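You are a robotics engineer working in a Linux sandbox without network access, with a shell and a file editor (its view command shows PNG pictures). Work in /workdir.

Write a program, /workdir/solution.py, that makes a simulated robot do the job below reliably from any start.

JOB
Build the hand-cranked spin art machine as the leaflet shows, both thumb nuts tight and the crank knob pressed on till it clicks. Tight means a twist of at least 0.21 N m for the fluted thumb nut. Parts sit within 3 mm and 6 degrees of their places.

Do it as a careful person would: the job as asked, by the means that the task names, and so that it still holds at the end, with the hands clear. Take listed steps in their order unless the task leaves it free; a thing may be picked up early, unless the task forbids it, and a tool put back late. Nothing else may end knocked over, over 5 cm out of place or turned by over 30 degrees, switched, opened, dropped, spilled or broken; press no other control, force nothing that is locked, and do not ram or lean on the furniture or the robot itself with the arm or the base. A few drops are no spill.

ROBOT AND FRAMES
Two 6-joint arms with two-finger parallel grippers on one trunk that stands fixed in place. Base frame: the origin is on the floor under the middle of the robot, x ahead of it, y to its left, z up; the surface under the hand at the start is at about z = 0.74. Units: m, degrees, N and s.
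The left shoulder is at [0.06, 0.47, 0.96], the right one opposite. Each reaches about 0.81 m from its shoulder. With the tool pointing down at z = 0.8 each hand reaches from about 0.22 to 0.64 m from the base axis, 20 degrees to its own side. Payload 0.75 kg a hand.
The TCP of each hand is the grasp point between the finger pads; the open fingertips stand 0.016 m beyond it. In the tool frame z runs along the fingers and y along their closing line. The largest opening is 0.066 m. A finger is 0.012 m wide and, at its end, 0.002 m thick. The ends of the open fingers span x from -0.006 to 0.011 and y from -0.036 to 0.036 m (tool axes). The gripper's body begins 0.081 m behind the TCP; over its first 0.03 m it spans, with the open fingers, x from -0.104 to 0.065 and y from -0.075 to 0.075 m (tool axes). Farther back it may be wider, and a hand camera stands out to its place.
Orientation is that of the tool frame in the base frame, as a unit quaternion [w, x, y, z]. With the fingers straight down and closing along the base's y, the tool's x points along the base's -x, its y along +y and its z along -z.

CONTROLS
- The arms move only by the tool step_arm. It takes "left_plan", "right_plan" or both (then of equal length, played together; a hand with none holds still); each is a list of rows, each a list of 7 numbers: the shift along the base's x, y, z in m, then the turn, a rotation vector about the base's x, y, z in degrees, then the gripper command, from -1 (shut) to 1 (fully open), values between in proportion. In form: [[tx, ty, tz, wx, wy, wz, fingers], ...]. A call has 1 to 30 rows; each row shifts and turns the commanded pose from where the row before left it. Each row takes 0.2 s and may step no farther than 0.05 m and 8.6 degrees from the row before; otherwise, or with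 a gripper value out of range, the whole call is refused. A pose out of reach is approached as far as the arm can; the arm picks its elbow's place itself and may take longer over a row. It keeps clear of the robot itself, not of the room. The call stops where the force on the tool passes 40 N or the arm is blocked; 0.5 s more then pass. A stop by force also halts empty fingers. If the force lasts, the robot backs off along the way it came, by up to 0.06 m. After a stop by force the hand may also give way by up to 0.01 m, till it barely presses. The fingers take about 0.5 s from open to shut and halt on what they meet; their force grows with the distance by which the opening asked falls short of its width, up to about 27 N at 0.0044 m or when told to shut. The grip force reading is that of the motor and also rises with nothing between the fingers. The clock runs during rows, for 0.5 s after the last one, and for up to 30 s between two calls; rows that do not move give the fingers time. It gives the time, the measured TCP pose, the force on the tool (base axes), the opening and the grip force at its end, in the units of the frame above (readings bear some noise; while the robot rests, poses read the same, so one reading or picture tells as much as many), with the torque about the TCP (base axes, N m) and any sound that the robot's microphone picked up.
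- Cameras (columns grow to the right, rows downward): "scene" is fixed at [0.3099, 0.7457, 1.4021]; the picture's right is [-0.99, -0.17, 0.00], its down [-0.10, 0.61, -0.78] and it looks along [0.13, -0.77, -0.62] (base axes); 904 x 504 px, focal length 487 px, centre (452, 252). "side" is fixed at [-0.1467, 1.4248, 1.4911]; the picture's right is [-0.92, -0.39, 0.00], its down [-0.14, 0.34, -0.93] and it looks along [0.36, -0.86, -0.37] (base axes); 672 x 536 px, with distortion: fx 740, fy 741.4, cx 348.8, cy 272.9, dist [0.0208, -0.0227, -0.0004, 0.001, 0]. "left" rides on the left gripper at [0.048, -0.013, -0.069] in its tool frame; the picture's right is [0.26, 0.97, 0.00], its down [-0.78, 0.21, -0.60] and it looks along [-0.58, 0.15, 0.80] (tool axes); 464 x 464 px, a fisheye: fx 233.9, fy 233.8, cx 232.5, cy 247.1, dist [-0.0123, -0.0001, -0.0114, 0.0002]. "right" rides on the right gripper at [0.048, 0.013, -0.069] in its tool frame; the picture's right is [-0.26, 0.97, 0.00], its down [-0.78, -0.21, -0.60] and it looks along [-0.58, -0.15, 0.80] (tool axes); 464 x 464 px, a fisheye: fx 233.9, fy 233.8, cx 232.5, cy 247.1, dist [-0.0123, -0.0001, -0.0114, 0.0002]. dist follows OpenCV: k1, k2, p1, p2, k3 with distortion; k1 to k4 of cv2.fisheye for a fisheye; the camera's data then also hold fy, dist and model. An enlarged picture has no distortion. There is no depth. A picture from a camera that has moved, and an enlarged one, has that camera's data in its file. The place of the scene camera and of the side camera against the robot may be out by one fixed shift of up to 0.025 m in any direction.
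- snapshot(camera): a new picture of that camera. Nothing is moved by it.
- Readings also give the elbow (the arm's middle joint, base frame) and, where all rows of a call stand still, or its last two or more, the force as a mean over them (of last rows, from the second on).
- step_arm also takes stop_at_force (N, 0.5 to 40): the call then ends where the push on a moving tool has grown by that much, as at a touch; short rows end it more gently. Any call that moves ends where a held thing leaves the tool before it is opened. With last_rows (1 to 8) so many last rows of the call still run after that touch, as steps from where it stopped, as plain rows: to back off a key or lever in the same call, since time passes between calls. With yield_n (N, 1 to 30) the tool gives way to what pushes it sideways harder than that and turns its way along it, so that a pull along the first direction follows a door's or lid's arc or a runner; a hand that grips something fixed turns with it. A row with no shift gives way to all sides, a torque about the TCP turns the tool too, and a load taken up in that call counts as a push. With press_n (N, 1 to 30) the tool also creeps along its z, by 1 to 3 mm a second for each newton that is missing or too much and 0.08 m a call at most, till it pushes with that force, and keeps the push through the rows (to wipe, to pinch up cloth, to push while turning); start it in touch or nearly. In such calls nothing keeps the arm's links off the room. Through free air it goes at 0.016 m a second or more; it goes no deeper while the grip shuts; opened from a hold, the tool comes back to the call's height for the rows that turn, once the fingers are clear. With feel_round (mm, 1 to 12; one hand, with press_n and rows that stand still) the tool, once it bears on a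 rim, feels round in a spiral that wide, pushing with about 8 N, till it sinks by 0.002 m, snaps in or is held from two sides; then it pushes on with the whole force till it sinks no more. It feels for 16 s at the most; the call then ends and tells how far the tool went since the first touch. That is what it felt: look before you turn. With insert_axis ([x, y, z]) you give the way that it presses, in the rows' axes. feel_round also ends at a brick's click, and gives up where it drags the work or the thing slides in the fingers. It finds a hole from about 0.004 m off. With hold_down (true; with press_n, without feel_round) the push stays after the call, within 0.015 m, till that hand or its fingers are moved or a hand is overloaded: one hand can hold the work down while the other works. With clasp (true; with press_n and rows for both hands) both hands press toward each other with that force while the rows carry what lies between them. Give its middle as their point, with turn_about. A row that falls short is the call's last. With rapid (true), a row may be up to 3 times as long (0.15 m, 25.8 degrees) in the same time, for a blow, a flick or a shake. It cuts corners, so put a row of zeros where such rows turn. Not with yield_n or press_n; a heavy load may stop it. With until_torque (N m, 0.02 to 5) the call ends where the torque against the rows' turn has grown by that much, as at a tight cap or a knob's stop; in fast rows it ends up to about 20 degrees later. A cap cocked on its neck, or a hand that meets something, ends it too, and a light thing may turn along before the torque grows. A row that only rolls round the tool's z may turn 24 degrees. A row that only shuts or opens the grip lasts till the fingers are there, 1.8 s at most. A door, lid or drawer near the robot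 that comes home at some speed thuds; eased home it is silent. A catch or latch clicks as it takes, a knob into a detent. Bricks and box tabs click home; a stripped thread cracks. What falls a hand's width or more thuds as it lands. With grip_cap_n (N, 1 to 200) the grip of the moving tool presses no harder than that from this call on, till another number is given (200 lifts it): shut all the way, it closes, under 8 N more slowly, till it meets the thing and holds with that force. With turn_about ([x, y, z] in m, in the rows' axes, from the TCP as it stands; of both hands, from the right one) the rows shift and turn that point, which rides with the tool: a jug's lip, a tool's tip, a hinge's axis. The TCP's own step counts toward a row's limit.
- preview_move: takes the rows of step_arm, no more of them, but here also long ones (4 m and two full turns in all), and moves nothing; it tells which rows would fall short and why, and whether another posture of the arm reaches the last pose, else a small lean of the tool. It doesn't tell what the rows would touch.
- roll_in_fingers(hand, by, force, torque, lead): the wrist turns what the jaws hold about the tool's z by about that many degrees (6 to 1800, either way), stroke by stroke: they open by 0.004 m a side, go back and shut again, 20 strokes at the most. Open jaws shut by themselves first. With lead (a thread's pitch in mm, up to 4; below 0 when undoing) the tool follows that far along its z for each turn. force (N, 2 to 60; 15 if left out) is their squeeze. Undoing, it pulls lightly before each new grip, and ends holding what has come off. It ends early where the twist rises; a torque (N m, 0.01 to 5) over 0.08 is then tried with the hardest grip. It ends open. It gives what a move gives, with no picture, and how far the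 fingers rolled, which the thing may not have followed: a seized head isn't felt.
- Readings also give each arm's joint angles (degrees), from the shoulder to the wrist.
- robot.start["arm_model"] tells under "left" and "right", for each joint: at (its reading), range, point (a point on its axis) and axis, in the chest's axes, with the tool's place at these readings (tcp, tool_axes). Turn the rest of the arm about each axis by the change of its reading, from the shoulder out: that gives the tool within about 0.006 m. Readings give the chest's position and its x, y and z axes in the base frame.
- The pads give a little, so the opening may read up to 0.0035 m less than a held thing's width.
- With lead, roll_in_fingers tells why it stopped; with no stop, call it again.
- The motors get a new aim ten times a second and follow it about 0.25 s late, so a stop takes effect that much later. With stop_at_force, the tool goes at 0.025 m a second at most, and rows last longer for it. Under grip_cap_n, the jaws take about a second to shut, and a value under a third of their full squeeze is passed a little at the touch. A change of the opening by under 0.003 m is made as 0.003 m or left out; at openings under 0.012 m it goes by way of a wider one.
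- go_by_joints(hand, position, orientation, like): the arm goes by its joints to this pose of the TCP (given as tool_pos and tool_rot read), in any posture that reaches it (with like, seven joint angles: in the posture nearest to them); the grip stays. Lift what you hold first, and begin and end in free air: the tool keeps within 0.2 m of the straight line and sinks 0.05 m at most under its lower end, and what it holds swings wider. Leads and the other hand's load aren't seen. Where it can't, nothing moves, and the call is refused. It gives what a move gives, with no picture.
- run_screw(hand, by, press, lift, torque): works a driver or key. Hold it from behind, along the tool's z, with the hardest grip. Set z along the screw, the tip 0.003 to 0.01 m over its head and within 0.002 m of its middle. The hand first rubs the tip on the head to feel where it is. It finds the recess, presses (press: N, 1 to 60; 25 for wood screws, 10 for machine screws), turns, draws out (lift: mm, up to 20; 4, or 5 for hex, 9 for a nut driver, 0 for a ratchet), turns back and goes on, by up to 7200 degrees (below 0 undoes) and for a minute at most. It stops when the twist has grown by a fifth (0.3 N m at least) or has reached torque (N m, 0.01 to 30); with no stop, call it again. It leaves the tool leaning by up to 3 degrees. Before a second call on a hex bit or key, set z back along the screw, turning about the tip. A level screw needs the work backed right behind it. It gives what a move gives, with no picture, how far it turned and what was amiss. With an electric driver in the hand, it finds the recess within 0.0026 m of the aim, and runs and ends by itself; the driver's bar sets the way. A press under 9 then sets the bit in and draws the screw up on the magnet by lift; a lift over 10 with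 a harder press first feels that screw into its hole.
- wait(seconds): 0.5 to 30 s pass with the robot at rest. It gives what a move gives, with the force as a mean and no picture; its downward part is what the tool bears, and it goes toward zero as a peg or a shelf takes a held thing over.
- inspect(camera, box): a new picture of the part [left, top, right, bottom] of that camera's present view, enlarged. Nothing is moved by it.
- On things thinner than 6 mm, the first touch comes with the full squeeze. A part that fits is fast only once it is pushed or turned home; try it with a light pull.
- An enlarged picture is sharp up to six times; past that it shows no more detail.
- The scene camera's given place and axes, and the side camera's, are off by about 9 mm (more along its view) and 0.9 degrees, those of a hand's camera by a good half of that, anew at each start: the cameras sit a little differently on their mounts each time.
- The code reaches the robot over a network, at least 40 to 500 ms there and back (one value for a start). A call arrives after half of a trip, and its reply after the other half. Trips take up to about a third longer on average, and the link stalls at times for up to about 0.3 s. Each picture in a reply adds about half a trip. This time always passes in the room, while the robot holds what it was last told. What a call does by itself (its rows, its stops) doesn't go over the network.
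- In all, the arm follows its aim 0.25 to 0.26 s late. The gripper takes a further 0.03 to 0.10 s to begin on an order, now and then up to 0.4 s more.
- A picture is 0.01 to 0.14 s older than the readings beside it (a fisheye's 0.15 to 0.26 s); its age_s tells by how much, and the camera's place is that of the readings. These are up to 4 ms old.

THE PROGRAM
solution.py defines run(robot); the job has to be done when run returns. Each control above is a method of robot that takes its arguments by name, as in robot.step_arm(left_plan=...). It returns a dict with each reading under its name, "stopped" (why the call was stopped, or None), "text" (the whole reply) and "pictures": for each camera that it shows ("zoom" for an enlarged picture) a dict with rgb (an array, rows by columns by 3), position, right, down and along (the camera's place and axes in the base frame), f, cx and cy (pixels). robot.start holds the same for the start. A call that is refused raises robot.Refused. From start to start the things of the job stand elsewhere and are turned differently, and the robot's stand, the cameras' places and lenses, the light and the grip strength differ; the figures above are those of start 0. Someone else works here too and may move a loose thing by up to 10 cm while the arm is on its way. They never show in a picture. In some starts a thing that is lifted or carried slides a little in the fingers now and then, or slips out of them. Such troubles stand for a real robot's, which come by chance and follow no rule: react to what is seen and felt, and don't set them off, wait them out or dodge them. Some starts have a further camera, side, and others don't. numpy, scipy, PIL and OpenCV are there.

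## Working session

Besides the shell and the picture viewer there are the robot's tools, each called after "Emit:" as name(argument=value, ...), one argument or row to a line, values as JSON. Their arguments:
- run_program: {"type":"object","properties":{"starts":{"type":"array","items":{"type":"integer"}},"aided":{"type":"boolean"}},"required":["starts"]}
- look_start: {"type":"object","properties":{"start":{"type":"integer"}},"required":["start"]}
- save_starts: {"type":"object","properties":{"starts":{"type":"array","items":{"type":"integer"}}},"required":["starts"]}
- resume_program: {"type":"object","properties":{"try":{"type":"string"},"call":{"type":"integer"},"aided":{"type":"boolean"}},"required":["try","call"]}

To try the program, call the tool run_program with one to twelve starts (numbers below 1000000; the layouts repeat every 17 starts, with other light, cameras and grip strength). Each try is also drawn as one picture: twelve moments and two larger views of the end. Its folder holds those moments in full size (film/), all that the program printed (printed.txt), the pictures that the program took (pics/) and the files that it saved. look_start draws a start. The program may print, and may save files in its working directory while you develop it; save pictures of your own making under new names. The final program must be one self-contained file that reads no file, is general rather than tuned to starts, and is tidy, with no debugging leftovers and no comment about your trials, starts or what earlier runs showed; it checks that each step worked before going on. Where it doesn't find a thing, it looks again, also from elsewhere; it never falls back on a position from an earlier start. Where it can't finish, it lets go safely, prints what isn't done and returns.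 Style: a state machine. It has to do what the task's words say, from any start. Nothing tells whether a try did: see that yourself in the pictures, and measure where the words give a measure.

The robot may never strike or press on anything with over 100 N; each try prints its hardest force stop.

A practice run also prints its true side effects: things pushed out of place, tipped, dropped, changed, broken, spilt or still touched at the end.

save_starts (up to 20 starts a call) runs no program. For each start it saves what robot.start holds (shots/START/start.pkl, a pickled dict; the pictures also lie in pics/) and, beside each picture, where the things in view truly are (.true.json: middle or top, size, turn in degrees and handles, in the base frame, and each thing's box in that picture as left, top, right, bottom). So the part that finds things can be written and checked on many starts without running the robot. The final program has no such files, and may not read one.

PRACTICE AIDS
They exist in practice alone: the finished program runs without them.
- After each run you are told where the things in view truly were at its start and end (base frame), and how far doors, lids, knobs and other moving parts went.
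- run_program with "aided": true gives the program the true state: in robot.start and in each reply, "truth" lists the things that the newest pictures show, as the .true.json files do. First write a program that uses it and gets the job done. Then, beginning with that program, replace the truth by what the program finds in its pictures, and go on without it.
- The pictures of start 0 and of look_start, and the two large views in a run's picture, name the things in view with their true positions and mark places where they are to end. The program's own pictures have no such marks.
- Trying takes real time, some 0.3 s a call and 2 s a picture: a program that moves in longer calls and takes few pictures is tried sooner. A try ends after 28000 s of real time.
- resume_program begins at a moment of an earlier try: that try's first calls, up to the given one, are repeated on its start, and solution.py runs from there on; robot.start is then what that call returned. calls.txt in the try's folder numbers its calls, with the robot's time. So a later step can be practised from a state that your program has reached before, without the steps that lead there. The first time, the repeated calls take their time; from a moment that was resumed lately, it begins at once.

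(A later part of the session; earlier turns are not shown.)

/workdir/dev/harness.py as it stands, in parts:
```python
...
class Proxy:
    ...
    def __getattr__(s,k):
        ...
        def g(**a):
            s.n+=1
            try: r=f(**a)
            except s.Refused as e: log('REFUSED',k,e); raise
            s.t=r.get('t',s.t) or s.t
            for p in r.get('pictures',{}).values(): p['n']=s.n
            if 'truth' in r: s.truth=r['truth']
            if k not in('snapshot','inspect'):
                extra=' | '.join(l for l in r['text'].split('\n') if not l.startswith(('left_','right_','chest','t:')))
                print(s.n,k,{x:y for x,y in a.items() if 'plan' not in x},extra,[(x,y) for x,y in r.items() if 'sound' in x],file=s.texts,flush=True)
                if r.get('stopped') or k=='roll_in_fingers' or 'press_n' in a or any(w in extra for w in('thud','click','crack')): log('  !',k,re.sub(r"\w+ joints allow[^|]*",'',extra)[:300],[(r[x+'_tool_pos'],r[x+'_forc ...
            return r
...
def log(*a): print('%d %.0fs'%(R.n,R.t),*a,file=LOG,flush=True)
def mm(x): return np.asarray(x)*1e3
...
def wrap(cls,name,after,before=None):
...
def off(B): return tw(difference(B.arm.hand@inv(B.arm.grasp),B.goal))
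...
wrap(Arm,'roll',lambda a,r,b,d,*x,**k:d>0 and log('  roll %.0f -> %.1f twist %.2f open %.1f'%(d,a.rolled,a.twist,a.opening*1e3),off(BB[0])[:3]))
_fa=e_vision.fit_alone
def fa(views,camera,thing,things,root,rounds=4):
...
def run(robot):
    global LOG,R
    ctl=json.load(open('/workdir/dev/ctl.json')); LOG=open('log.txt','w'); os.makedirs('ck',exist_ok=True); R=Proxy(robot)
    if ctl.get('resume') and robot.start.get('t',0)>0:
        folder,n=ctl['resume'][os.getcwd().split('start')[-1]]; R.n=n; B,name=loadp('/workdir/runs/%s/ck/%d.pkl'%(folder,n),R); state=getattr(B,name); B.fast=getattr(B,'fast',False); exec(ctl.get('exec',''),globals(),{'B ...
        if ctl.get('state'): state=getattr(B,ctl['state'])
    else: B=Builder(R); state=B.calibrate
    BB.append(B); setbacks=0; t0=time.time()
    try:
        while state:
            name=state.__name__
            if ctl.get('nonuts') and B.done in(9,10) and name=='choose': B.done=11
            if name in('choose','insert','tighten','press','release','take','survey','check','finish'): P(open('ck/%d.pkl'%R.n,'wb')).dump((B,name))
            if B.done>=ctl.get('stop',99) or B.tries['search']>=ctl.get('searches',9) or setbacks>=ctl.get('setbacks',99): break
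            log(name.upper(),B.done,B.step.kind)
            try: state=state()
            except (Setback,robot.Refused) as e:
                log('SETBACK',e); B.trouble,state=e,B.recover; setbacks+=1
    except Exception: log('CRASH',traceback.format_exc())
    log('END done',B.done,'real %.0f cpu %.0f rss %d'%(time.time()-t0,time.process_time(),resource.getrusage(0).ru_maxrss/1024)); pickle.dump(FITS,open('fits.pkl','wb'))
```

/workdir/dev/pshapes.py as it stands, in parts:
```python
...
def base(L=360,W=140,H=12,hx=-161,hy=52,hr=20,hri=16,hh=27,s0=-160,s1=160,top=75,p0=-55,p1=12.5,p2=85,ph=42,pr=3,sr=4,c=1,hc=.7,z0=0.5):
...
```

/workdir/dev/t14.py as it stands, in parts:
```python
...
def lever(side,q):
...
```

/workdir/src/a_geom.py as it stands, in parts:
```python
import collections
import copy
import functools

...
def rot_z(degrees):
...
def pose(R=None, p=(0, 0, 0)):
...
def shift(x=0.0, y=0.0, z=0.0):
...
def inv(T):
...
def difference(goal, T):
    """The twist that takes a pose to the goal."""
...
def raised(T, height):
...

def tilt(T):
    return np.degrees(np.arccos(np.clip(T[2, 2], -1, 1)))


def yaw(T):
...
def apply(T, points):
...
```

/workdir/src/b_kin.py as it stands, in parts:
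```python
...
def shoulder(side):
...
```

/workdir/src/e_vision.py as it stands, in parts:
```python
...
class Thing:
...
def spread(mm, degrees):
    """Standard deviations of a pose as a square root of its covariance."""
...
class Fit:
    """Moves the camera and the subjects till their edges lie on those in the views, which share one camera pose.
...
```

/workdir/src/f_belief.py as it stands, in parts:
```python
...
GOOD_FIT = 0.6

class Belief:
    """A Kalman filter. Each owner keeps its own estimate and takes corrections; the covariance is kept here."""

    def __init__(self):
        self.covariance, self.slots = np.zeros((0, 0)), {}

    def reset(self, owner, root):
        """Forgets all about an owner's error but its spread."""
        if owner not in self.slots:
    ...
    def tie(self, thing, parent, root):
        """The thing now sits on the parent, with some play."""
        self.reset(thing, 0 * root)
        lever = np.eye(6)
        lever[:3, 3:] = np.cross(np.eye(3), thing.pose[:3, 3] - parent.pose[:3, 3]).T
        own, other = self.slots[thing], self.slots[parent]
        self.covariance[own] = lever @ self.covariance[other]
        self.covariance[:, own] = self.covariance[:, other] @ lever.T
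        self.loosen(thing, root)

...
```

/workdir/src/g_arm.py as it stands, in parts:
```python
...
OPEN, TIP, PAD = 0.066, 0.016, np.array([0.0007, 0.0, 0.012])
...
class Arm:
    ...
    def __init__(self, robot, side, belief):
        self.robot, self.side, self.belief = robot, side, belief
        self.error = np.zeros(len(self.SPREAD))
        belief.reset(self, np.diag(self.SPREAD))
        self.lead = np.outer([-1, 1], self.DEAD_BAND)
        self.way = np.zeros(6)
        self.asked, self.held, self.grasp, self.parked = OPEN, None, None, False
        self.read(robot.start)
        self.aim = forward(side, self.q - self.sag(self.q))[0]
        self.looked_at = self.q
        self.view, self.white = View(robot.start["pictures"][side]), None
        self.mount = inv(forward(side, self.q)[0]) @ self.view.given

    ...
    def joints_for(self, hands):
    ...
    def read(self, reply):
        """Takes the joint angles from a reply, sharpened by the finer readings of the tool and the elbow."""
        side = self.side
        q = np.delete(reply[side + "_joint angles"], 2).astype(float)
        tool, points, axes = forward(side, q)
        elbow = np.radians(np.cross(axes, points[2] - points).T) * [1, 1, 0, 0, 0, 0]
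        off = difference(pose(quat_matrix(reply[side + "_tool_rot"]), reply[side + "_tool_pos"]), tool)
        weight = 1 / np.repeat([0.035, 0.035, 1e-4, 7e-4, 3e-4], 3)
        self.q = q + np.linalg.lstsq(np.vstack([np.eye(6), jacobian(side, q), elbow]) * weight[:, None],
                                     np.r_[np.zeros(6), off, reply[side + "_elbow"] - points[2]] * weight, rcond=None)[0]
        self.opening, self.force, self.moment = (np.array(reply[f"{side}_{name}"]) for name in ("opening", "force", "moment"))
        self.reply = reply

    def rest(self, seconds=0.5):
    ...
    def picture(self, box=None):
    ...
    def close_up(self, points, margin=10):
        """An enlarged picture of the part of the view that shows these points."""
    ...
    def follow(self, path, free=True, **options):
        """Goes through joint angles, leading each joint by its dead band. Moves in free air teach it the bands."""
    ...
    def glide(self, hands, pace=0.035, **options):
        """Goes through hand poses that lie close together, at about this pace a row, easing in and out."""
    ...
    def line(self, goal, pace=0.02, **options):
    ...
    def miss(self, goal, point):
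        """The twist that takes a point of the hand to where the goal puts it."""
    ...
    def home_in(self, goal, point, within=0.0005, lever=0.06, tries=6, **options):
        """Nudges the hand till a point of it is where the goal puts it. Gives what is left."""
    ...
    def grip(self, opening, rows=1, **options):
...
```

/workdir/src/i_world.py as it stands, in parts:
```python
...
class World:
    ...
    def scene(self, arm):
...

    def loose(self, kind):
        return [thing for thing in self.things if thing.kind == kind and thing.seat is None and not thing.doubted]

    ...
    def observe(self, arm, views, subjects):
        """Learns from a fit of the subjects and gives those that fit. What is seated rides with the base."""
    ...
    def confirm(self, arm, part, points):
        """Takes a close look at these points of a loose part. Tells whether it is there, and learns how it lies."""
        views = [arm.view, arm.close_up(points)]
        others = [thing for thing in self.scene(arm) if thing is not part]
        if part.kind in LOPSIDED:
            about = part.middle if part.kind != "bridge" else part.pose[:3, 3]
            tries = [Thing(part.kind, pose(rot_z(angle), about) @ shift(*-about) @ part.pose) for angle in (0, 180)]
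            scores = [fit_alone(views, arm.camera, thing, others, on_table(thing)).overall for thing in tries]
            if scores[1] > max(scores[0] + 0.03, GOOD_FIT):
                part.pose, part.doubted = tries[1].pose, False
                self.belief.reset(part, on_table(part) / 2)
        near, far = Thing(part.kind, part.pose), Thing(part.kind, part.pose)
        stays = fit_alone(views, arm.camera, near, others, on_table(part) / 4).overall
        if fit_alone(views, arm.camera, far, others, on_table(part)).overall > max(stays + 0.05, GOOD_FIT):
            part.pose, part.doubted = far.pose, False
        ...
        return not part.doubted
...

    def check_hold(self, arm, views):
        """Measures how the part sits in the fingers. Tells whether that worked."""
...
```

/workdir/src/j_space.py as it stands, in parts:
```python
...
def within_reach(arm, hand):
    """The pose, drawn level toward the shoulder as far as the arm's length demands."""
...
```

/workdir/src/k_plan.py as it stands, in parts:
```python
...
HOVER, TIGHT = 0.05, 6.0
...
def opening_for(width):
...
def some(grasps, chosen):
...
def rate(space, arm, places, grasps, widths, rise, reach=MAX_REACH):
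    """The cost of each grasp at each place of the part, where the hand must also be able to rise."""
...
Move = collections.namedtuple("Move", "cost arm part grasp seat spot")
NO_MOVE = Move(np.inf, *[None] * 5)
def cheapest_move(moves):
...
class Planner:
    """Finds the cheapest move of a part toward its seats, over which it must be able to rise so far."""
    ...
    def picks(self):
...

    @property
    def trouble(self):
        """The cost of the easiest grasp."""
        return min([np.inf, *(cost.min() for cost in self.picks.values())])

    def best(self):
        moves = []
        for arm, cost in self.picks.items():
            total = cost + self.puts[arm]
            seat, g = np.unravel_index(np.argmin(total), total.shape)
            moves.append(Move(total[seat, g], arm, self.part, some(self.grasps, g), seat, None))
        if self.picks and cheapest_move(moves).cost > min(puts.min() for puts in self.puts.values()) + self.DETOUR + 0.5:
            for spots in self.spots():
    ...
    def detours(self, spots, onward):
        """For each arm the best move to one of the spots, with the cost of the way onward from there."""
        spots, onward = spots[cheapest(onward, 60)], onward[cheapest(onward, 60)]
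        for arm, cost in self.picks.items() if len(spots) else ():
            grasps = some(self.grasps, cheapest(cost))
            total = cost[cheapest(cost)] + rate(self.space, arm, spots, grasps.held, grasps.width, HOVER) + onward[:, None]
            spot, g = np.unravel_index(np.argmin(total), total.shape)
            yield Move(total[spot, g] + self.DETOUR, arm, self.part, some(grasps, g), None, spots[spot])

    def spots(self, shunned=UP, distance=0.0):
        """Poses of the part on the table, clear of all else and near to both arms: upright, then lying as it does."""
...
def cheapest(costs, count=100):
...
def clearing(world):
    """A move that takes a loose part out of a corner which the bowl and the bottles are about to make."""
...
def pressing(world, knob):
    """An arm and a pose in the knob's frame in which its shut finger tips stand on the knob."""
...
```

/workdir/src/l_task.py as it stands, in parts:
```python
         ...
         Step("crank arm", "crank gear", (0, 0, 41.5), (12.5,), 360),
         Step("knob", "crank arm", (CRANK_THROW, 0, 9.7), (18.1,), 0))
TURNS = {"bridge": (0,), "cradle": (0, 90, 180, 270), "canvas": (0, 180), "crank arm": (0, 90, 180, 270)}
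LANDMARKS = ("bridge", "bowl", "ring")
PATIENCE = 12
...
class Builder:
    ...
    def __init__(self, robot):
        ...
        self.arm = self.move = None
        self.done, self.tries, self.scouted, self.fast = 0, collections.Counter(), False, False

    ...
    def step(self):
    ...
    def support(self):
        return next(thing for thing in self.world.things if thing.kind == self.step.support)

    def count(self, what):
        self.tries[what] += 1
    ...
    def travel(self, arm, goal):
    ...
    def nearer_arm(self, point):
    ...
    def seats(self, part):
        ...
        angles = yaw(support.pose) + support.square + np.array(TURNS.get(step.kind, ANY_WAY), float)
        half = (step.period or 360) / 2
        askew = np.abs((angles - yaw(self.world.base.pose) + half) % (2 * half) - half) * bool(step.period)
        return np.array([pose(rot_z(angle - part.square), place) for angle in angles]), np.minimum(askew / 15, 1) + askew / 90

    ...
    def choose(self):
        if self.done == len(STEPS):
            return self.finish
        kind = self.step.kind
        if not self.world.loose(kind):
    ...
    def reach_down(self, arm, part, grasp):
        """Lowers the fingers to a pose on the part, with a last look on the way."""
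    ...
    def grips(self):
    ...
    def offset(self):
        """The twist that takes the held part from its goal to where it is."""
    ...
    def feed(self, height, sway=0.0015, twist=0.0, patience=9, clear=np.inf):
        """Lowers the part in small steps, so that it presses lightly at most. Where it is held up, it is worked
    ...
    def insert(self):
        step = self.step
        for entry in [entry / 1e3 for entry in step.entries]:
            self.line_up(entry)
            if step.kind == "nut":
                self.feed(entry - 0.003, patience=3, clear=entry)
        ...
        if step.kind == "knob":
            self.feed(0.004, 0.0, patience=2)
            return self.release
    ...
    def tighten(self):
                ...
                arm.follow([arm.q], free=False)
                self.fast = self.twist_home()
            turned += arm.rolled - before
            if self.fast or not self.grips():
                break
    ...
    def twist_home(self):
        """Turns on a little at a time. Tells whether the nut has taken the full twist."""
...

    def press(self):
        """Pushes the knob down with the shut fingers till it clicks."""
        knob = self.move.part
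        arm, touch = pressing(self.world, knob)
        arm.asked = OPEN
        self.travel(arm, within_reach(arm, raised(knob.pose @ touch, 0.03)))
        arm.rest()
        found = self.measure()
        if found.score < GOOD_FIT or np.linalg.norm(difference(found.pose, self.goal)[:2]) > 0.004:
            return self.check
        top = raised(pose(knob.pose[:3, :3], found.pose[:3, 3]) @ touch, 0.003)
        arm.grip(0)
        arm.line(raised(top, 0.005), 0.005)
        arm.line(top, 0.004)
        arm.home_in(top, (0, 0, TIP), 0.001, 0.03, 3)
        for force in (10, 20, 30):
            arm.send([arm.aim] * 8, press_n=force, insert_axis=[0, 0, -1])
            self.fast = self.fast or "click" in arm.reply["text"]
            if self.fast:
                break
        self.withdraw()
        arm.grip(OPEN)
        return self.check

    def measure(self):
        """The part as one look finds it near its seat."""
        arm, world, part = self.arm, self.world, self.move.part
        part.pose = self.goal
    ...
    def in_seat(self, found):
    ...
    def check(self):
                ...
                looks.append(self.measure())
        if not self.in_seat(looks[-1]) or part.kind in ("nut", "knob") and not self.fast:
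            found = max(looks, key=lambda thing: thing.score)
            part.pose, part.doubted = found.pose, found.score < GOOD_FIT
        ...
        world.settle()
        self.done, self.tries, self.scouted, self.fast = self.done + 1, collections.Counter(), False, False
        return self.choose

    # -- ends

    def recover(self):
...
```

```bash
cd /workdir; python3 - <<'E'
p='src/k_plan.py'; s=open(p).read()
s=s.replace('''    def best(self):
        moves = []
        for arm, cost in self.picks.items():
            total = cost + self.puts[arm]
            seat, g = np.unravel_index(np.argmin(total), total.shape)
            moves.append(Move(total[seat, g], arm, self.part, some(self.grasps, g), seat, None))
''','''    def direct(self):
        for arm, cost in self.picks.items():
            total = cost + self.puts[arm]
            seat, g = np.unravel_index(np.argmin(total), total.shape)
            yield Move(total[seat, g], arm, self.part, some(self.grasps, g), seat, None)

    def best(self):
        moves = list(self.direct())
''')
s=s.replace('''        spots, onward = spots[cheapest(onward, 60)], onward[cheapest(onward, 60)]
        for arm, cost in self.picks.items() if len(spots) else ():
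            grasps = some(self.grasps, cheapest(cost))
            total = cost[cheapest(cost)] + rate(self.space, arm, spots, grasps.held, grasps.width, HOVER) + onward[:, None]
            spot, g = np.unravel_index(np.argmin(total), total.shape)
            yield Move(total[spot, g] + self.DETOUR, arm, self.part, some(grasps, g), None, spots[spot])
''','''        for arm, cost in self.picks.items() if np.isfinite(onward).any() else ():
            far = np.linalg.norm(spots[:, :2, 3] - shoulder(arm.side)[:2], axis=1)
            near, grasps = cheapest(onward + 5 * np.maximum(far - 0.5, 0), 80), some(self.grasps, cheapest(cost))
            total = cost[cheapest(cost)] + rate(self.space, arm, spots[near], grasps.held, grasps.width, HOVER) + onward[near, None]
            spot, g = np.unravel_index(np.argmin(total), total.shape)
            yield Move(total[spot, g] + self.DETOUR, arm, self.part, some(grasps, g), None, spots[near][spot])
''')
open(p,'w').write(s)
p='src/g_arm.py'; s=open(p).read()
s=s.replace('''        self.reply = reply
''','''        self.clicked |= any(word in reply["text"].partition("heard")[2] for word in ("click", "snap"))
        self.reply = reply
''').replace('''self.asked, self.held, self.grasp, self.parked = OPEN, None, None, False''','''self.asked, self.held, self.grasp, self.parked, self.clicked = OPEN, None, None, False, False''')
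open(p,'w').write(s)
p='src/a_geom.py'; s=open(p).read()
s=s.replace('''def tilt(T):''','''def swung(T, degrees, point):
    """A pose turned about the upright axis through a point."""
    return pose(rot_z(degrees), point) @ shift(*-point) @ T


def wrapped(angle, period):
    return (angle + period / 2) % period - period / 2


def tilt(T):''')
open(p,'w').write(s)
p='src/i_world.py'; s=open(p).read()
s=s.replace("pose(rot_z(angle), about) @ shift(*-about) @ part.pose","swung(part.pose, angle, about)")
s=s.replace('''    def check_hold(self''','''    def find_turn(self, arm, wheel, rider, angles):
        """Finds how far a seated part has turned with what rides on it. Tells whether that worked."""
        view, axis, fits = arm.close_up(np.vstack([wheel.points, rider.points])), wheel.pose[:3, 3], []
        others = [thing for thing in self.scene(arm) if thing not in (wheel, rider)]
        root = np.vstack([np.zeros((6, 6)), *(lever(thing.pose[:3, 3] - axis) @ spread(0.8, [0.3, 0.3, 6]) for thing in (wheel, rider))])
        for angle in angles:
            pair = [Thing(thing.kind, swung(thing.pose, angle, axis)) for thing in (wheel, rider)]
            fits.append(Fit([view], arm.camera, pair, pair + others, root, 5))
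        best = max(fits, key=lambda fit: fit.overall)
        for thing, found in zip((wheel, rider), best.subjects) if best.overall > GOOD_FIT else ():
            thing.pose, thing.seat, thing.doubted = found.pose, inv(self.base.pose) @ found.pose, False
        return best.overall > GOOD_FIT

    def check_hold(self''')
s=s.replace('''    def loose(self, kind):''','''    def first(self, kind):
        return next(thing for thing in self.things if thing.kind == kind)

    def loose(self, kind):''')
open(p,'w').write(s)
p='src/f_belief.py'; s=open(p).read()
s=s.replace('''        lever = np.eye(6)
        lever[:3, 3:] = np.cross(np.eye(3), thing.pose[:3, 3] - parent.pose[:3, 3]).T
        own, other = self.slots[thing], self.slots[parent]
        self.covariance[own] = lever @ self.covariance[other]
        self.covariance[:, own] = self.covariance[:, other] @ lever.T
''','''        link, own, other = lever(thing.pose[:3, 3] - parent.pose[:3, 3]), self.slots[thing], self.slots[parent]
        self.covariance[own] = link @ self.covariance[other]
        self.covariance[:, own] = self.covariance[:, other] @ link.T
''')
s=s.replace('''class Belief:''','''def lever(offset):
    """Takes a twist about one point to the twist about a point at this offset."""
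    link = np.eye(6)
    link[:3, 3:] = np.cross(np.eye(3), offset).T
    return link


class Belief:''')
open(p,'w').write(s)
p='src/l_task.py'; s=open(p).read()
s=s.replace('(CRANK_THROW, 0, 9.7), (18.1,)','(CRANK_THROW, 0, 12), (15.8,)')
s=s.replace("return next(thing for thing in self.world.things if thing.kind == self.step.support)","return self.world.first(self.step.support)")
s=s.replace('''        half = (step.period or 360) / 2
        askew = np.abs((angles - yaw(self.world.base.pose) + half) % (2 * half) - half) * bool(step.period)
''','''        askew = np.abs(wrapped(angles - yaw(self.world.base.pose), step.period or 360)) * bool(step.period)
''')
s=s.replace("self.feed(0.004, 0.0, patience=2)","self.feed(0.003, 0.0, patience=2)")
s=s.replace('''            return self.finish
        kind = self.step.kind''','''            return self.straighten
        kind = self.step.kind''')
a=s.index('    def press(self):'); b=s.index('    def measure(self):')
s=s[:a]+'''    def press(self):
        """Pushes the knob down with the shut fingers, harder and harder till it clicks."""
        knob = self.move.part
        arm, touch = pressing(self.world, knob)
        arm.asked = OPEN
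        self.travel(arm, within_reach(arm, raised(knob.pose @ touch, 0.03)))
        arm.rest()
        found, aside = self.measure(), np.zeros(2)
        if found.score < GOOD_FIT or np.linalg.norm(difference(found.pose, self.goal)[:2]) > 0.004:
            return self.check
        top = pose(knob.pose[:3, :3], found.pose[:3, 3]) @ touch
        arm.grip(0)
        for height in (0.008, 0.003):
            arm.line(raised(top, height), 0.005)
        arm.home_in(raised(top, 0.003), (0, 0, TIP), 0.001, 0.03, 3)
        with contextlib.suppress(Stopped):
            for depth in np.arange(0.003, 0.06, 0.003):
                aside += 0.7 * arm.miss(top, (0, 0, TIP))[:2]
                arm.follow([arm.joints_for(shift(*aside, -depth) @ top)], free=False)
                if self.fast or arm.force[2] > 36:
                    break
        arm.line(raised(arm.hand, 0.004), 0.002, free=False)
        arm.line(within_reach(arm, raised(arm.hand, 0.03)), 0.01, free=False)
        arm.grip(OPEN)
        return self.check

'''+s[b:]
s=s.replace("self.done, self.tries, self.scouted, self.fast = 0, collections.Counter(), False, False","self.done, self.tries, self.scouted, self.tight = 0, collections.Counter(), False, False")
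s=s.replace("self.scouted, self.fast = self.done + 1","self.scouted, self.tight = self.done + 1")
s=s.replace("self.fast = self.twist_home()","self.tight = self.twist_home()").replace("if self.fast or not self.grips():","if self.tight or not self.grips():")
s=s.replace('''    def count(self, what):''','''    @property
    def clicked(self):
        return any(arm.clicked for arm in self.world.arms.values())

    def count(self, what):''').replace("if self.fast or arm.force[2] > 36:","if self.clicked or arm.force[2] > 36:")
s=s.replace('''        if not self.in_seat(looks[-1]) or part.kind in ("nut", "knob") and not self.fast:
''','''        if part.kind == "knob" and self.in_seat(looks[-1]) and not self.clicked:
            self.trouble = "the knob does not click"
            return self.press if self.count("press") < 3 else self.give_up
        if not (self.in_seat(looks[-1]) or part.kind == "knob" and self.clicked) or part.kind == "nut" and not self.tight:
''')
s=s.replace('''        step = self.step
        for entry in [''','''        step = self.step
        for arm in self.world.arms.values():
            arm.clicked = False
        for entry in [''')
s=s.replace('''    # -- ends
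''','''    def straighten(self):
        """The press on the knob may have turned the works. Brings the crank, then the cradle, in line with the base."""
        world = self.world
        for wheel, rider, handle, period in TURNING:
            wheel, rider, handle = map(world.first, (wheel, rider, handle))
            arm = self.nearer_arm(wheel.middle - (0, 0.03, 0))
            for heading in (-30, 10):
                if self.view(arm, rider.middle, 0.2, heading * SIDES[arm.side], 5):
                    world.observe(arm, [arm.picture()], [world.base, *map(world.first, LANDMARKS)])
                    if world.find_turn(arm, wheel, rider, range(-90, 90, 10)):
                        break
            askew = wrapped(yaw(wheel.pose) - yaw(world.base.pose), period)
            if abs(askew) > 3.5 and self.count(wheel.kind) <= 3:
                self.turn(handle, -askew, wheel.pose[:3, 3], (wheel, rider))
                return self.straighten
        return self.finish

    def turn(self, handle, degrees, axis, riders):
        """Grips a seated part and swings it about an upright axis."""
        move = cheapest_move(Planner(self.world, handle, [swung(handle.pose, degrees, axis)]).direct())
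        if move is not NO_MOVE:
            arm, opening = move.arm, opening_for(move.grasp.width)
            arm.asked = opening
            self.travel(arm, within_reach(arm, raised(handle.pose @ move.grasp.held, HOVER)))
            arm.rest()
            self.world.observe(arm, [arm.picture()], [self.world.base, *map(self.world.first, LANDMARKS)])
            self.reach_down(arm, handle, move.grasp.held)
            arm.grip(0)
            start = arm.hand
            arm.glide([swung(start, angle, axis) for angle in np.linspace(0, degrees, 12)], 0.004, free=False)
            arm.home_in(swung(start, degrees, axis), PAD, 0.001, tries=2, free=False)
            for thing in riders:
                thing.pose = swung(thing.pose, degrees, axis)
                thing.seat = inv(self.world.base.pose) @ thing.pose
            arm.grip(opening)
            arm.line(within_reach(arm, raised(arm.hand, HOVER)), 0.012, free=False)

    # -- ends
''')
s=s.replace('''LANDMARKS = (''','''TURNING = (("crank arm", "knob", "knob", 360), ("cradle", "canvas", "cradle", 180))
LANDMARKS = (''')
open(p,'w').write(s)
p='src/a_geom.py'; s=open(p).read()
s=s.replace("import copy\n","import contextlib\nimport copy\n"); open(p,'w').write(s)
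p='dev/harness.py'; s=open(p).read()
s=s.replace("B.fast=getattr(B,'fast',False);","B.tight=getattr(B,'tight',False); [setattr(a,'clicked',getattr(a,'clicked',False)) for a in B.world.arms.values()];")
s=s.replace("for w in('thud','click','crack')","for w in('heard',)")
s=s.replace("_fa=e_vision.fit_alone","""wrap(World,'find_turn',lambda W,r,b,arm,w,ri,an:log('  turn',w.kind,r,'%.1f'%wrapped(yaw(w.pose)-yaw(W.base.pose),180)))
wrap(Arm,'follow',lambda a,r,b,*x,**k:a.asked==0 and not a.held and a.force[2]>7 and log('  push',mm(apply(a.hand,(0,0,TIP))),a.force))
_fa=e_vision.fit_alone""",1)
open(p,'w').write(s)
E
cd dev; python3 t40.py | grep -v "^ *\[" ; cat > ctl.json <<'E'
{"resume":{"11":["018_start11",410],"5":["018_start5",455],"1":["018_start1",465]},"setbacks":4,"searches":3}
E
grep -n "^PITCH\|^PATIENCE" ../src/l_task.py
```

```text
1.859407138380807 6.0498771704668055
6.132247928515108 [[-0.6  0.  -0.8  0.3]
1.8617241712943762 6.054037909856506
6.13194493743762 [[-0.6  0.  -0.8  0.3]
27:PATIENCE = 12
28:PITCH, FLUTE, ROLL_END, STROKES, FULL_TWIST = 0.00125, 45, 154, 13, 0.4
```

Emit:
run_program(
  starts=[0,2,3,4,6,7,8,9,10,12],
)

```text
start 0: the program ran to its end; ended at 802 s after 570 calls; force stops 0; side effects: none; picture: runs/025_start0/film.png
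truly, at the start (base frame, m): spin art base middle [0.499, -0.095, 0.777], turned -95.0 degrees; brass bush middle [0.304, -0.029, 0.744], turned -99.0 degrees; brass bush middle [0.347, 0.095, 0.744], turned -156.0 degrees; brass bush middle [0.321, -0.102, 0.744], turned -44.0 degrees; crank gear middle [0.696, -0.365, 0.767], turned -102.0 degrees; double gear middle [0.432, -0.588, 0.755], turned 72.0 degrees; spindle gear middle [0.662, -0.522, 0.775], turned 147.0 degrees; spacer pillar middle [0.287, 0.232, 0.76], turned 5.0 degrees; spacer pillar middle [0.362, -0.018, 0.76], turned -44.0 degrees; bridge bar middle [0.652, -0.085, 0.75], turned -88.0 degrees; spin paint bottle middle [0.371, -0.211, 0.784], turned -78.0 degrees; spin paint bottle middle [0.568, -0.453, 0.784], turned -5.0 degrees; splash bowl middle [0.404, 0.225, 0.766], turned -90.0 degrees; canvas cradle middle [0.451, -0.35, 0.752], turned -1.0 degrees; mini canvas middle [0.468, -0.45, 0.748], turned -168.0 degrees; guard ring middle [0.635, 0.327, 0.748], turned -168.0 degrees
truly, at the end (base frame, m): spin art base middle [0.499, -0.096, 0.777], turned -94.0 degrees; brass bush middle [0.498, -0.107, 0.761], turned -88.0 degrees; brass bush middle [0.504, -0.039, 0.761], turned -173.0 degrees; brass bush middle [0.492, -0.18, 0.761], turned -48.0 degrees; crank gear middle [0.493, -0.18, 0.792], turned -96.0 degrees; double gear middle [0.498, -0.108, 0.78], turned 143.0 degrees; spindle gear middle [0.504, -0.04, 0.8], turned 176.0 degrees; spacer pillar middle [0.512, 0.062, 0.777], turned -15.0 degrees; spacer pillar middle [0.487, -0.253, 0.777], turned -91.0 degrees; bridge bar middle [0.5, -0.096, 0.808], turned -94.0 degrees; spin paint bottle middle [0.371, -0.211,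 0.784], turned -78.0 degrees; spin paint bottle middle [0.568, -0.453, 0.784], turned -5.0 degrees; splash bowl middle [0.404, 0.225, 0.766], turned -90.0 degrees; canvas cradle middle [0.451, -0.35, 0.752], turned -1.0 degrees; mini canvas middle [0.468, -0.45, 0.748], turned -168.0 degrees; guard ring middle [0.635, 0.327, 0.748], turned -168.0 degrees

start 2: the program ran to its end; ended at 1491 s after 1132 calls; force stops 0; side effects: none; picture: runs/025_start2/film.png
truly, at the start (base frame, m): spin art base middle [0.384, -0.05, 0.777], turned -90.0 degrees; brass bush middle [0.212, -0.064, 0.744], turned 123.0 degrees; brass bush middle [0.235, 0.079, 0.744], turned -126.0 degrees; brass bush middle [0.209, 0.181, 0.744], turned 171.0 degrees; crank gear middle [0.513, -0.326, 0.767], turned -80.0 degrees; double gear middle [0.505, -0.478, 0.755], turned -71.0 degrees; spindle gear middle [0.379, -0.569, 0.775], turned 80.0 degrees; spacer pillar middle [0.278, -0.053, 0.76], turned -151.0 degrees; spacer pillar middle [0.277, 0.193, 0.76], turned 179.0 degrees; bridge bar middle [0.542, -0.035, 0.75], turned -91.0 degrees; spin paint bottle middle [0.272, -0.123, 0.784], turned -137.0 degrees; spin paint bottle middle [0.252, -0.479, 0.784], turned -38.0 degrees; splash bowl middle [0.302, 0.328, 0.766], turned -174.0 degrees; canvas cradle middle [0.388, -0.326, 0.752], turned -93.0 degrees; mini canvas middle [0.248, -0.395, 0.748], turned 170.0 degrees; guard ring middle [0.572, 0.391, 0.748], turned 150.0 degrees
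truly, at the end (base frame, m): spin art base middle [0.382, -0.051, 0.777], turned -91.0 degrees; brass bush middle [0.382, -0.063, 0.761], turned 3.0 degrees; brass bush middle [0.381, -0.136, 0.761], turned 99.0 degrees; brass bush middle [0.383, 0.005, 0.761], turned -52.0 degrees; crank gear middle [0.381, -0.136, 0.792], turned -93.0 degrees; double gear middle [0.382, -0.063, 0.78], turned -29.0 degrees; spindle gear middle [0.382, 0.005, 0.8], turned 171.0 degrees; spacer pillar middle [0.379, -0.209, 0.777], turned -180.0 degrees; spacer pillar middle [0.383, 0.108, 0.777], turned 179.0 degrees; bridge bar middle [0.382, -0.05, 0.808], turned -91.0 degrees; spin paint bottle middle [0.333, 0.108, 0.801], turned -108.0 degrees; spin paint bottle middle [0.433, 0.107, 0.801], turned -23.0 degrees; splash bowl middle [0.383, 0.006, 0.832], turned 168.0 degrees; canvas cradle middle [0.383, 0.005, 0.835], turned -99.0 degrees; mini canvas middle [0.384, 0.006, 0.848], turned 81.0 degrees; guard ring middle [0.384, 0.007, 0.858], turned 90.0 degrees

start 3: the program ran to its end; ended at 1265 s after 981 calls; force stops 0; side effects: sa holder is still touched; sa bowl is still touched; picture: runs/025_start3/film.png
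truly, at the start (base frame, m): spin art base middle [0.478, -0.022, 0.777], turned -92.0 degrees; brass bush middle [0.345, -0.036, 0.744], turned -119.0 degrees; brass bush middle [0.304, 0.088, 0.744], turned 154.0 degrees; brass bush middle [0.329, -0.243, 0.744], turned -37.0 degrees; crank gear middle [0.597, -0.309, 0.767], turned -88.0 degrees; double gear middle [0.672, -0.48, 0.755], turned -177.0 degrees; spindle gear middle [0.518, -0.548, 0.775], turned -31.0 degrees; spacer pillar middle [0.368, 0.112, 0.76], turned 36.0 degrees; spacer pillar middle [0.323, 0.205, 0.76], turned 38.0 degrees; bridge bar middle [0.606, -0.055, 0.75], turned -92.0 degrees; spin paint bottle middle [0.476, -0.395, 0.784], turned -179.0 degrees; spin paint bottle middle [0.352, -0.346, 0.784], turned -122.0 degrees; splash bowl middle [0.417, 0.356, 0.766], turned 175.0 degrees; canvas cradle middle [0.452, -0.308, 0.752], turned 3.0 degrees; mini canvas middle [0.357, -0.465, 0.748], turned 104.0 degrees; guard ring middle [0.683, 0.379, 0.748], turned -78.0 degrees
truly, at the end (base frame, m): spin art base middle [0.477, -0.022, 0.777], turned -92.0 degrees; brass bush middle [0.474, -0.107, 0.761], turned -136.0 degrees; brass bush middle [0.477, -0.034, 0.761], turned -40.0 degrees; crank gear middle [0.474, -0.107, 0.792], turned 2.0 degrees; double gear middle [0.477, -0.035, 0.78], turned -105.0 degrees; spindle gear middle [0.48, 0.033, 0.8], turned -2.0 degrees; spacer pillar middle [0.471, -0.18, 0.777], turned 5.0 degrees; bridge bar middle [0.477, -0.023, 0.808], turned -92.0 degrees; spin paint bottle middle [0.433, 0.138, 0.801], turned -151.0 degrees; spin paint bottle middle [0.534, 0.133, 0.801], turned -94.0 degrees; splash bowl middle [0.484, 0.024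, 0.843], turned 171.0 degrees; canvas cradle middle [0.495, 0.003, 0.842], turned -95.0 degrees; mini canvas middle [0.357, -0.465, 0.748], turned 104.0 degrees; guard ring middle [0.683, 0.379, 0.748], turned -78.0 degrees; crank arm middle [0.556, 0.228, 0.754], turned -169.0 degrees; fluted thumb nut middle [0.471, -0.18, 0.816], turned 177.0 degrees

start 4: the program ran to its end; ended at 1678 s after 1162 calls; force stops 0; side effects: none; picture: runs/025_start4/film.png
truly, at the start (base frame, m): spin art base middle [0.449, -0.062, 0.777], turned -91.0 degrees; brass bush middle [0.273, -0.066, 0.744], turned -172.0 degrees; brass bush middle [0.325, -0.079, 0.744], turned -162.0 degrees; brass bush middle [0.327, 0.024, 0.744], turned 27.0 degrees; crank gear middle [0.525, -0.323, 0.767], turned -90.0 degrees; double gear middle [0.449, -0.445, 0.755], turned -90.0 degrees; spindle gear middle [0.557, -0.432, 0.775], turned -128.0 degrees; spacer pillar middle [0.278, 0.046, 0.76], turned -40.0 degrees; spacer pillar middle [0.343, 0.124, 0.76], turned 36.0 degrees; bridge bar middle [0.572, -0.056, 0.75], turned -89.0 degrees; spin paint bottle middle [0.301, -0.276, 0.784], turned -133.0 degrees; spin paint bottle middle [0.545, -0.563, 0.784], turned -173.0 degrees; splash bowl middle [0.337, 0.297, 0.766], turned -77.0 degrees; canvas cradle middle [0.671, -0.355, 0.752], turned -106.0 degrees; mini canvas middle [0.316, -0.474, 0.748], turned 34.0 degrees; guard ring middle [0.568, 0.307, 0.748], turned -179.0 degrees
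truly, at the end (base frame, m): spin art base middle [0.449, -0.062, 0.777], turned -92.0 degrees; brass bush middle [0.446, -0.147, 0.761], turned -131.0 degrees; brass bush middle [0.448, -0.074, 0.761], turned -178.0 degrees; brass bush middle [0.451, -0.006, 0.761], turned -99.0 degrees; crank gear middle [0.446, -0.147, 0.792], turned -90.0 degrees; double gear middle [0.448, -0.074, 0.78], turned -48.0 degrees; spindle gear middle [0.45, -0.006, 0.8], turned -87.0 degrees; spacer pillar middle [0.443, -0.22, 0.777], turned -57.0 degrees; spacer pillar middle [0.454, 0.096, 0.777], turned 33.0 degrees; bridge bar middle [0.449, -0.063, 0.808], turned -92.0 degrees; spin paint bottle middle [0.403, 0.097, 0.801], turned 121.0 degrees; spin paint bottle middle [0.503, 0.094, 0.801], turned -145.0 degrees; splash bowl middle [0.451, -0.007, 0.832], turned -138.0 degrees; canvas cradle middle [0.45, -0.006, 0.835], turned -92.0 degrees; mini canvas middle [0.449, -0.006, 0.848], turned -92.0 degrees; guard ring middle [0.451, -0.007, 0.858], turned -168.0 degrees

start 6: the program ran to its end; ended at 1527 s after 1237 calls; force stops 0; side effects: none; picture: runs/025_start6/film.png
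truly, at the start (base frame, m): spin art base middle [0.484, 0.0, 0.777], turned -90.0 degrees; brass bush middle [0.336, 0.157, 0.744], turned 28.0 degrees; brass bush middle [0.362, 0.026, 0.744], turned -99.0 degrees; brass bush middle [0.31, -0.153, 0.744], turned 85.0 degrees; crank gear middle [0.643, -0.293, 0.767], turned -115.0 degrees; double gear middle [0.448, -0.507, 0.755], turned 133.0 degrees; spindle gear middle [0.708, -0.419, 0.775], turned 168.0 degrees; spacer pillar middle [0.377, 0.094, 0.76], turned 125.0 degrees; spacer pillar middle [0.318, -0.285, 0.76], turned 86.0 degrees; bridge bar middle [0.595, 0.033, 0.75], turned -90.0 degrees; spin paint bottle middle [0.31, -0.477, 0.784], turned 81.0 degrees; spin paint bottle middle [0.599, -0.468, 0.784], turned -69.0 degrees; splash bowl middle [0.37, 0.378, 0.766], turned -180.0 degrees; canvas cradle middle [0.495, -0.278, 0.752], turned -110.0 degrees; mini canvas middle [0.353, -0.35, 0.748], turned -17.0 degrees; guard ring middle [0.585, 0.391, 0.748], turned 72.0 degrees
truly, at the end (base frame, m): spin art base middle [0.482, 0.001, 0.777], turned -89.0 degrees; brass bush middle [0.481, 0.057, 0.761], turned 59.0 degrees; brass bush middle [0.483, -0.084, 0.761], turned -67.0 degrees; brass bush middle [0.482, -0.012, 0.761], turned 120.0 degrees; crank gear middle [0.483, -0.085, 0.792], turned 4.0 degrees; double gear middle [0.482, -0.011, 0.78], turned -152.0 degrees; spindle gear middle [0.481, 0.057, 0.8], turned -87.0 degrees; spacer pillar middle [0.48, 0.158, 0.777], turned 144.0 degrees; spacer pillar middle [0.484, -0.157, 0.777], turned 102.0 degrees; bridge bar middle [0.482, 0.0, 0.808], turned -89.0 degrees; spin paint bottle middle [0.43, 0.157, 0.801], turned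 94.0 degrees; spin paint bottle middle [0.53, 0.159, 0.801], turned -39.0 degrees; splash bowl middle [0.48, 0.057, 0.832], turned 151.0 degrees; canvas cradle middle [0.481, 0.057, 0.835], turned -89.0 degrees; mini canvas middle [0.48, 0.057, 0.848], turned 91.0 degrees; guard ring middle [0.481, 0.055, 0.858], turned 59.0 degrees

start 7: the program ran to its end; ended at 1590 s after 1112 calls; force stops 0; side effects: none; picture: runs/025_start7/film.png
truly, at the start (base frame, m): spin art base middle [0.363, 0.087, 0.777], turned -87.0 degrees; brass bush middle [0.208, 0.132, 0.744], turned -62.0 degrees; brass bush middle [0.307, 0.341, 0.744], turned -177.0 degrees; brass bush middle [0.246, -0.053, 0.744], turned -134.0 degrees; crank gear middle [0.478, -0.171, 0.767], turned -91.0 degrees; double gear middle [0.399, -0.295, 0.755], turned -90.0 degrees; spindle gear middle [0.409, -0.437, 0.775], turned -108.0 degrees; spacer pillar middle [0.242, 0.181, 0.76], turned 33.0 degrees; spacer pillar middle [0.268, -0.142, 0.76], turned 22.0 degrees; bridge bar middle [0.516, 0.099, 0.75], turned 94.0 degrees; spin paint bottle middle [0.27, -0.189, 0.784], turned -31.0 degrees; spin paint bottle middle [0.541, -0.326, 0.784], turned 114.0 degrees; splash bowl middle [0.295, 0.504, 0.766], turned 4.0 degrees; canvas cradle middle [0.627, -0.243, 0.752], turned 95.0 degrees; mini canvas middle [0.249, -0.341, 0.748], turned 6.0 degrees; guard ring middle [0.515, 0.459, 0.748], turned -95.0 degrees
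truly, at the end (base frame, m): spin art base middle [0.362, 0.089, 0.777], turned -87.0 degrees; brass bush middle [0.359, 0.144, 0.761], turned 43.0 degrees; brass bush middle [0.367, 0.004, 0.761], turned 159.0 degrees; brass bush middle [0.362, 0.077, 0.761], turned -7.0 degrees; crank gear middle [0.367, 0.004, 0.792], turned -97.0 degrees; double gear middle [0.362, 0.077, 0.78], turned 1.0 degrees; spindle gear middle [0.359, 0.145, 0.8], turned 95.0 degrees; spacer pillar middle [0.354, 0.246, 0.777], turned 155.0 degrees; spacer pillar middle [0.37, -0.069, 0.777], turned 55.0 degrees; bridge bar middle [0.362, 0.089, 0.808], turned -87.0 degrees; spin paint bottle middle [0.303, 0.244, 0.801], turned 2.0 degrees; spin paint bottle middle [0.403, 0.249, 0.801], turned 146.0 degrees; splash bowl middle [0.359, 0.145, 0.832], turned -55.0 degrees; canvas cradle middle [0.359, 0.145, 0.835], turned 94.0 degrees; mini canvas middle [0.359, 0.144, 0.848], turned -86.0 degrees; guard ring middle [0.358, 0.146, 0.858], turned -138.0 degrees

start 8: the program ran to its end; ended at 1816 s after 1192 calls; force stops 0; side effects: none; picture: runs/025_start8/film.png
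truly, at the start (base frame, m): spin art base middle [0.395, -0.106, 0.777], turned -90.0 degrees; brass bush middle [0.263, -0.075, 0.744], turned -55.0 degrees; brass bush middle [0.246, -0.123, 0.744], turned -31.0 degrees; brass bush middle [0.241, -0.202, 0.744], turned -176.0 degrees; crank gear middle [0.526, -0.4, 0.767], turned -90.0 degrees; double gear middle [0.521, -0.571, 0.755], turned -145.0 degrees; spindle gear middle [0.425, -0.454, 0.775], turned -176.0 degrees; spacer pillar middle [0.285, 0.075, 0.76], turned 1.0 degrees; spacer pillar middle [0.288, -0.012, 0.76], turned 82.0 degrees; bridge bar middle [0.52, -0.086, 0.75], turned -90.0 degrees; spin paint bottle middle [0.274, -0.274, 0.784], turned 94.0 degrees; spin paint bottle middle [0.233, -0.327, 0.784], turned 159.0 degrees; splash bowl middle [0.311, 0.278, 0.766], turned -90.0 degrees; canvas cradle middle [0.377, -0.338, 0.752], turned -4.0 degrees; mini canvas middle [0.321, -0.445, 0.748], turned 13.0 degrees; guard ring middle [0.591, 0.326, 0.748], turned -158.0 degrees
truly, at the end (base frame, m): spin art base middle [0.393, -0.107, 0.777], turned -91.0 degrees; brass bush middle [0.393, -0.119, 0.761], turned 139.0 degrees; brass bush middle [0.391, -0.191, 0.761], turned -137.0 degrees; brass bush middle [0.394, -0.05, 0.761], turned 63.0 degrees; crank gear middle [0.391, -0.191, 0.792], turned -93.0 degrees; double gear middle [0.393, -0.118, 0.78], turned -84.0 degrees; spindle gear middle [0.395, -0.05, 0.8], turned -87.0 degrees; spacer pillar middle [0.397, 0.052, 0.777], turned 18.0 degrees; spacer pillar middle [0.39, -0.265, 0.777], turned 31.0 degrees; bridge bar middle [0.393, -0.107, 0.808], turned -91.0 degrees; spin paint bottle middle [0.348, 0.053, 0.801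], turned 107.0 degrees; spin paint bottle middle [0.447, 0.051, 0.801], turned -172.0 degrees; splash bowl middle [0.394, -0.05, 0.832], turned -61.0 degrees; canvas cradle middle [0.395, -0.05, 0.835], turned 93.0 degrees; mini canvas middle [0.394, -0.05, 0.848], turned 93.0 degrees; guard ring middle [0.394, -0.051, 0.858], turned -144.0 degrees

start 9: the program ran to its end; ended at 680 s after 584 calls; force stops 0; side effects: none; picture: runs/025_start9/film.png
truly, at the start (base frame, m): spin art base middle [0.391, -0.069, 0.777], turned -89.0 degrees; brass bush middle [0.273, -0.068, 0.744], turned -90.0 degrees; brass bush middle [0.254, 0.241, 0.744], turned 98.0 degrees; brass bush middle [0.197, 0.184, 0.744], turned -174.0 degrees; crank gear middle [0.541, -0.382, 0.767], turned 7.0 degrees; double gear middle [0.399, -0.445, 0.755], turned -90.0 degrees; spindle gear middle [0.523, -0.526, 0.775], turned -69.0 degrees; spacer pillar middle [0.263, 0.053, 0.76], turned -85.0 degrees; spacer pillar middle [0.263, -0.168, 0.76], turned 13.0 degrees; bridge bar middle [0.542, -0.055, 0.75], turned -84.0 degrees; spin paint bottle middle [0.381, -0.575, 0.784], turned 121.0 degrees; spin paint bottle middle [0.434, -0.335, 0.784], turned -171.0 degrees; splash bowl middle [0.3, 0.371, 0.766], turned 164.0 degrees; canvas cradle middle [0.336, -0.297, 0.752], turned 3.0 degrees; mini canvas middle [0.239, -0.451, 0.748], turned 115.0 degrees; guard ring middle [0.677, 0.311, 0.748], turned 3.0 degrees
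truly, at the end (base frame, m): spin art base middle [0.39, -0.069, 0.777], turned -89.0 degrees; brass bush middle [0.391, -0.154, 0.761], turned -90.0 degrees; brass bush middle [0.39, -0.013, 0.761], turned -170.0 degrees; brass bush middle [0.39, -0.081, 0.761], turned -56.0 degrees; crank gear middle [0.391, -0.154, 0.792], turned 2.0 degrees; double gear middle [0.39, -0.081, 0.78], turned -41.0 degrees; spindle gear middle [0.389, -0.013, 0.8], turned 2.0 degrees; spacer pillar middle [0.393, -0.227, 0.777], turned -84.0 degrees; spacer pillar middle [0.388, 0.09, 0.777], turned -137.0 degrees; bridge bar middle [0.39, -0.069, 0.808], turned -89.0 degrees; spin paint bottle middle [0.381, -0.575, 0.784], turned 121.0 degrees; spin paint bottle middle [0.434, -0.335, 0.784], turned -171.0 degrees; splash bowl middle [0.3, 0.371, 0.766], turned 164.0 degrees; canvas cradle middle [0.336, -0.297, 0.752], turned 3.0 degrees; mini canvas middle [0.239, -0.451, 0.748], turned 115.0 degrees; guard ring middle [0.677, 0.311, 0.748], turned 3.0 degrees

start 10: the program ran to its end; ended at 1242 s after 1042 calls; force stops 2, the hardest at 40 N; side effects: sa guard is still touched; picture: runs/025_start10/film.png
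truly, at the start (base frame, m): spin art base middle [0.395, -0.054, 0.777], turned -91.0 degrees; brass bush middle [0.213, -0.054, 0.744], turned 11.0 degrees; brass bush middle [0.208, 0.021, 0.744], turned 12.0 degrees; brass bush middle [0.358, 0.188, 0.744], turned -90.0 degrees; crank gear middle [0.682, -0.32, 0.767], turned -161.0 degrees; double gear middle [0.466, -0.428, 0.755], turned -88.0 degrees; spindle gear middle [0.615, -0.451, 0.775], turned -153.0 degrees; spacer pillar middle [0.27, -0.061, 0.76], turned -21.0 degrees; spacer pillar middle [0.236, 0.058, 0.76], turned 169.0 degrees; bridge bar middle [0.524, -0.052, 0.75], turned -88.0 degrees; spin paint bottle middle [0.371, -0.44, 0.784], turned 40.0 degrees; spin paint bottle middle [0.227, -0.33, 0.784], turned 31.0 degrees; splash bowl middle [0.318, 0.372, 0.766], turned 10.0 degrees; canvas cradle middle [0.347, -0.294, 0.752], turned 10.0 degrees; mini canvas middle [0.309, -0.519, 0.748], turned -15.0 degrees; guard ring middle [0.549, 0.36, 0.748], turned 111.0 degrees
truly, at the end (base frame, m): spin art base middle [0.393, -0.054, 0.777], turned -91.0 degrees; brass bush middle [0.392, -0.139, 0.761], turned -169.0 degrees; brass bush middle [0.394, 0.002, 0.761], turned 143.0 degrees; brass bush middle [0.393, -0.066, 0.761], turned -134.0 degrees; crank gear middle [0.392, -0.139, 0.792], turned -88.0 degrees; double gear middle [0.393, -0.066, 0.78], turned -46.0 degrees; spindle gear middle [0.394, 0.002, 0.8], turned -91.0 degrees; spacer pillar middle [0.397, 0.104, 0.777], turned 82.0 degrees; spacer pillar middle [0.39, -0.212, 0.777], turned 168.0 degrees; bridge bar middle [0.393, -0.054, 0.808], turned -91.0 degrees; spin paint bottle middle [0.347, 0.104, 0.801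], turned 129.0 degrees; spin paint bottle middle [0.447, 0.104, 0.801], turned 44.0 degrees; splash bowl middle [0.393, 0.002, 0.832], turned -81.0 degrees; canvas cradle middle [0.394, 0.002, 0.835], turned 90.0 degrees; mini canvas middle [0.395, 0.003, 0.848], turned -90.0 degrees; guard ring middle [0.452, 0.008, 0.934], turned 63.0 degrees

start 12: the program ran to its end; ended at 1512 s after 1085 calls; force stops 0; side effects: none; picture: runs/025_start12/film.png
truly, at the start (base frame, m): spin art base middle [0.384, 0.0, 0.777], turned -90.0 degrees; brass bush middle [0.227, -0.119, 0.744], turned -171.0 degrees; brass bush middle [0.262, 0.063, 0.744], turned -163.0 degrees; brass bush middle [0.227, 0.134, 0.744], turned 123.0 degrees; crank gear middle [0.489, -0.275, 0.767], turned -90.0 degrees; double gear middle [0.461, -0.429, 0.755], turned -74.0 degrees; spindle gear middle [0.587, -0.457, 0.775], turned 98.0 degrees; spacer pillar middle [0.191, -0.12, 0.76], turned -95.0 degrees; spacer pillar middle [0.576, -0.055, 0.76], turned -178.0 degrees; bridge bar middle [0.519, -0.026, 0.75], turned -90.0 degrees; spin paint bottle middle [0.341, -0.338, 0.784], turned -20.0 degrees; spin paint bottle middle [0.242, -0.236, 0.784], turned 93.0 degrees; splash bowl middle [0.387, 0.359, 0.766], turned -103.0 degrees; canvas cradle middle [0.336, -0.252, 0.752], turned -7.0 degrees; mini canvas middle [0.31, -0.521, 0.748], turned 158.0 degrees; guard ring middle [0.662, 0.285, 0.748], turned 94.0 degrees
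truly, at the end (base frame, m): spin art base middle [0.382, 0.0, 0.777], turned -90.0 degrees; brass bush middle [0.382, 0.056, 0.761], turned 52.0 degrees; brass bush middle [0.382, -0.085, 0.761], turned -118.0 degrees; brass bush middle [0.382, -0.012, 0.761], turned -102.0 degrees; crank gear middle [0.382, -0.085, 0.792], turned -92.0 degrees; double gear middle [0.382, -0.012, 0.78], turned -32.0 degrees; spindle gear middle [0.382, 0.056, 0.8], turned -177.0 degrees; spacer pillar middle [0.382, 0.158, 0.777], turned -94.0 degrees; spacer pillar middle [0.382, -0.158, 0.777], turned 165.0 degrees; bridge bar middle [0.383, 0.0, 0.808], turned -90.0 degrees; spin paint bottle middle [0.332, 0.159, 0.801], turned 144.0 degrees; spin paint bottle middle [0.433, 0.157, 0.801], turned 108.0 degrees; splash bowl middle [0.383, 0.056, 0.832], turned -134.0 degrees; canvas cradle middle [0.382, 0.055, 0.835], turned 93.0 degrees; mini canvas middle [0.383, 0.054, 0.848], turned 93.0 degrees; guard ring middle [0.383, 0.056, 0.858], turned 2.0 degrees
```

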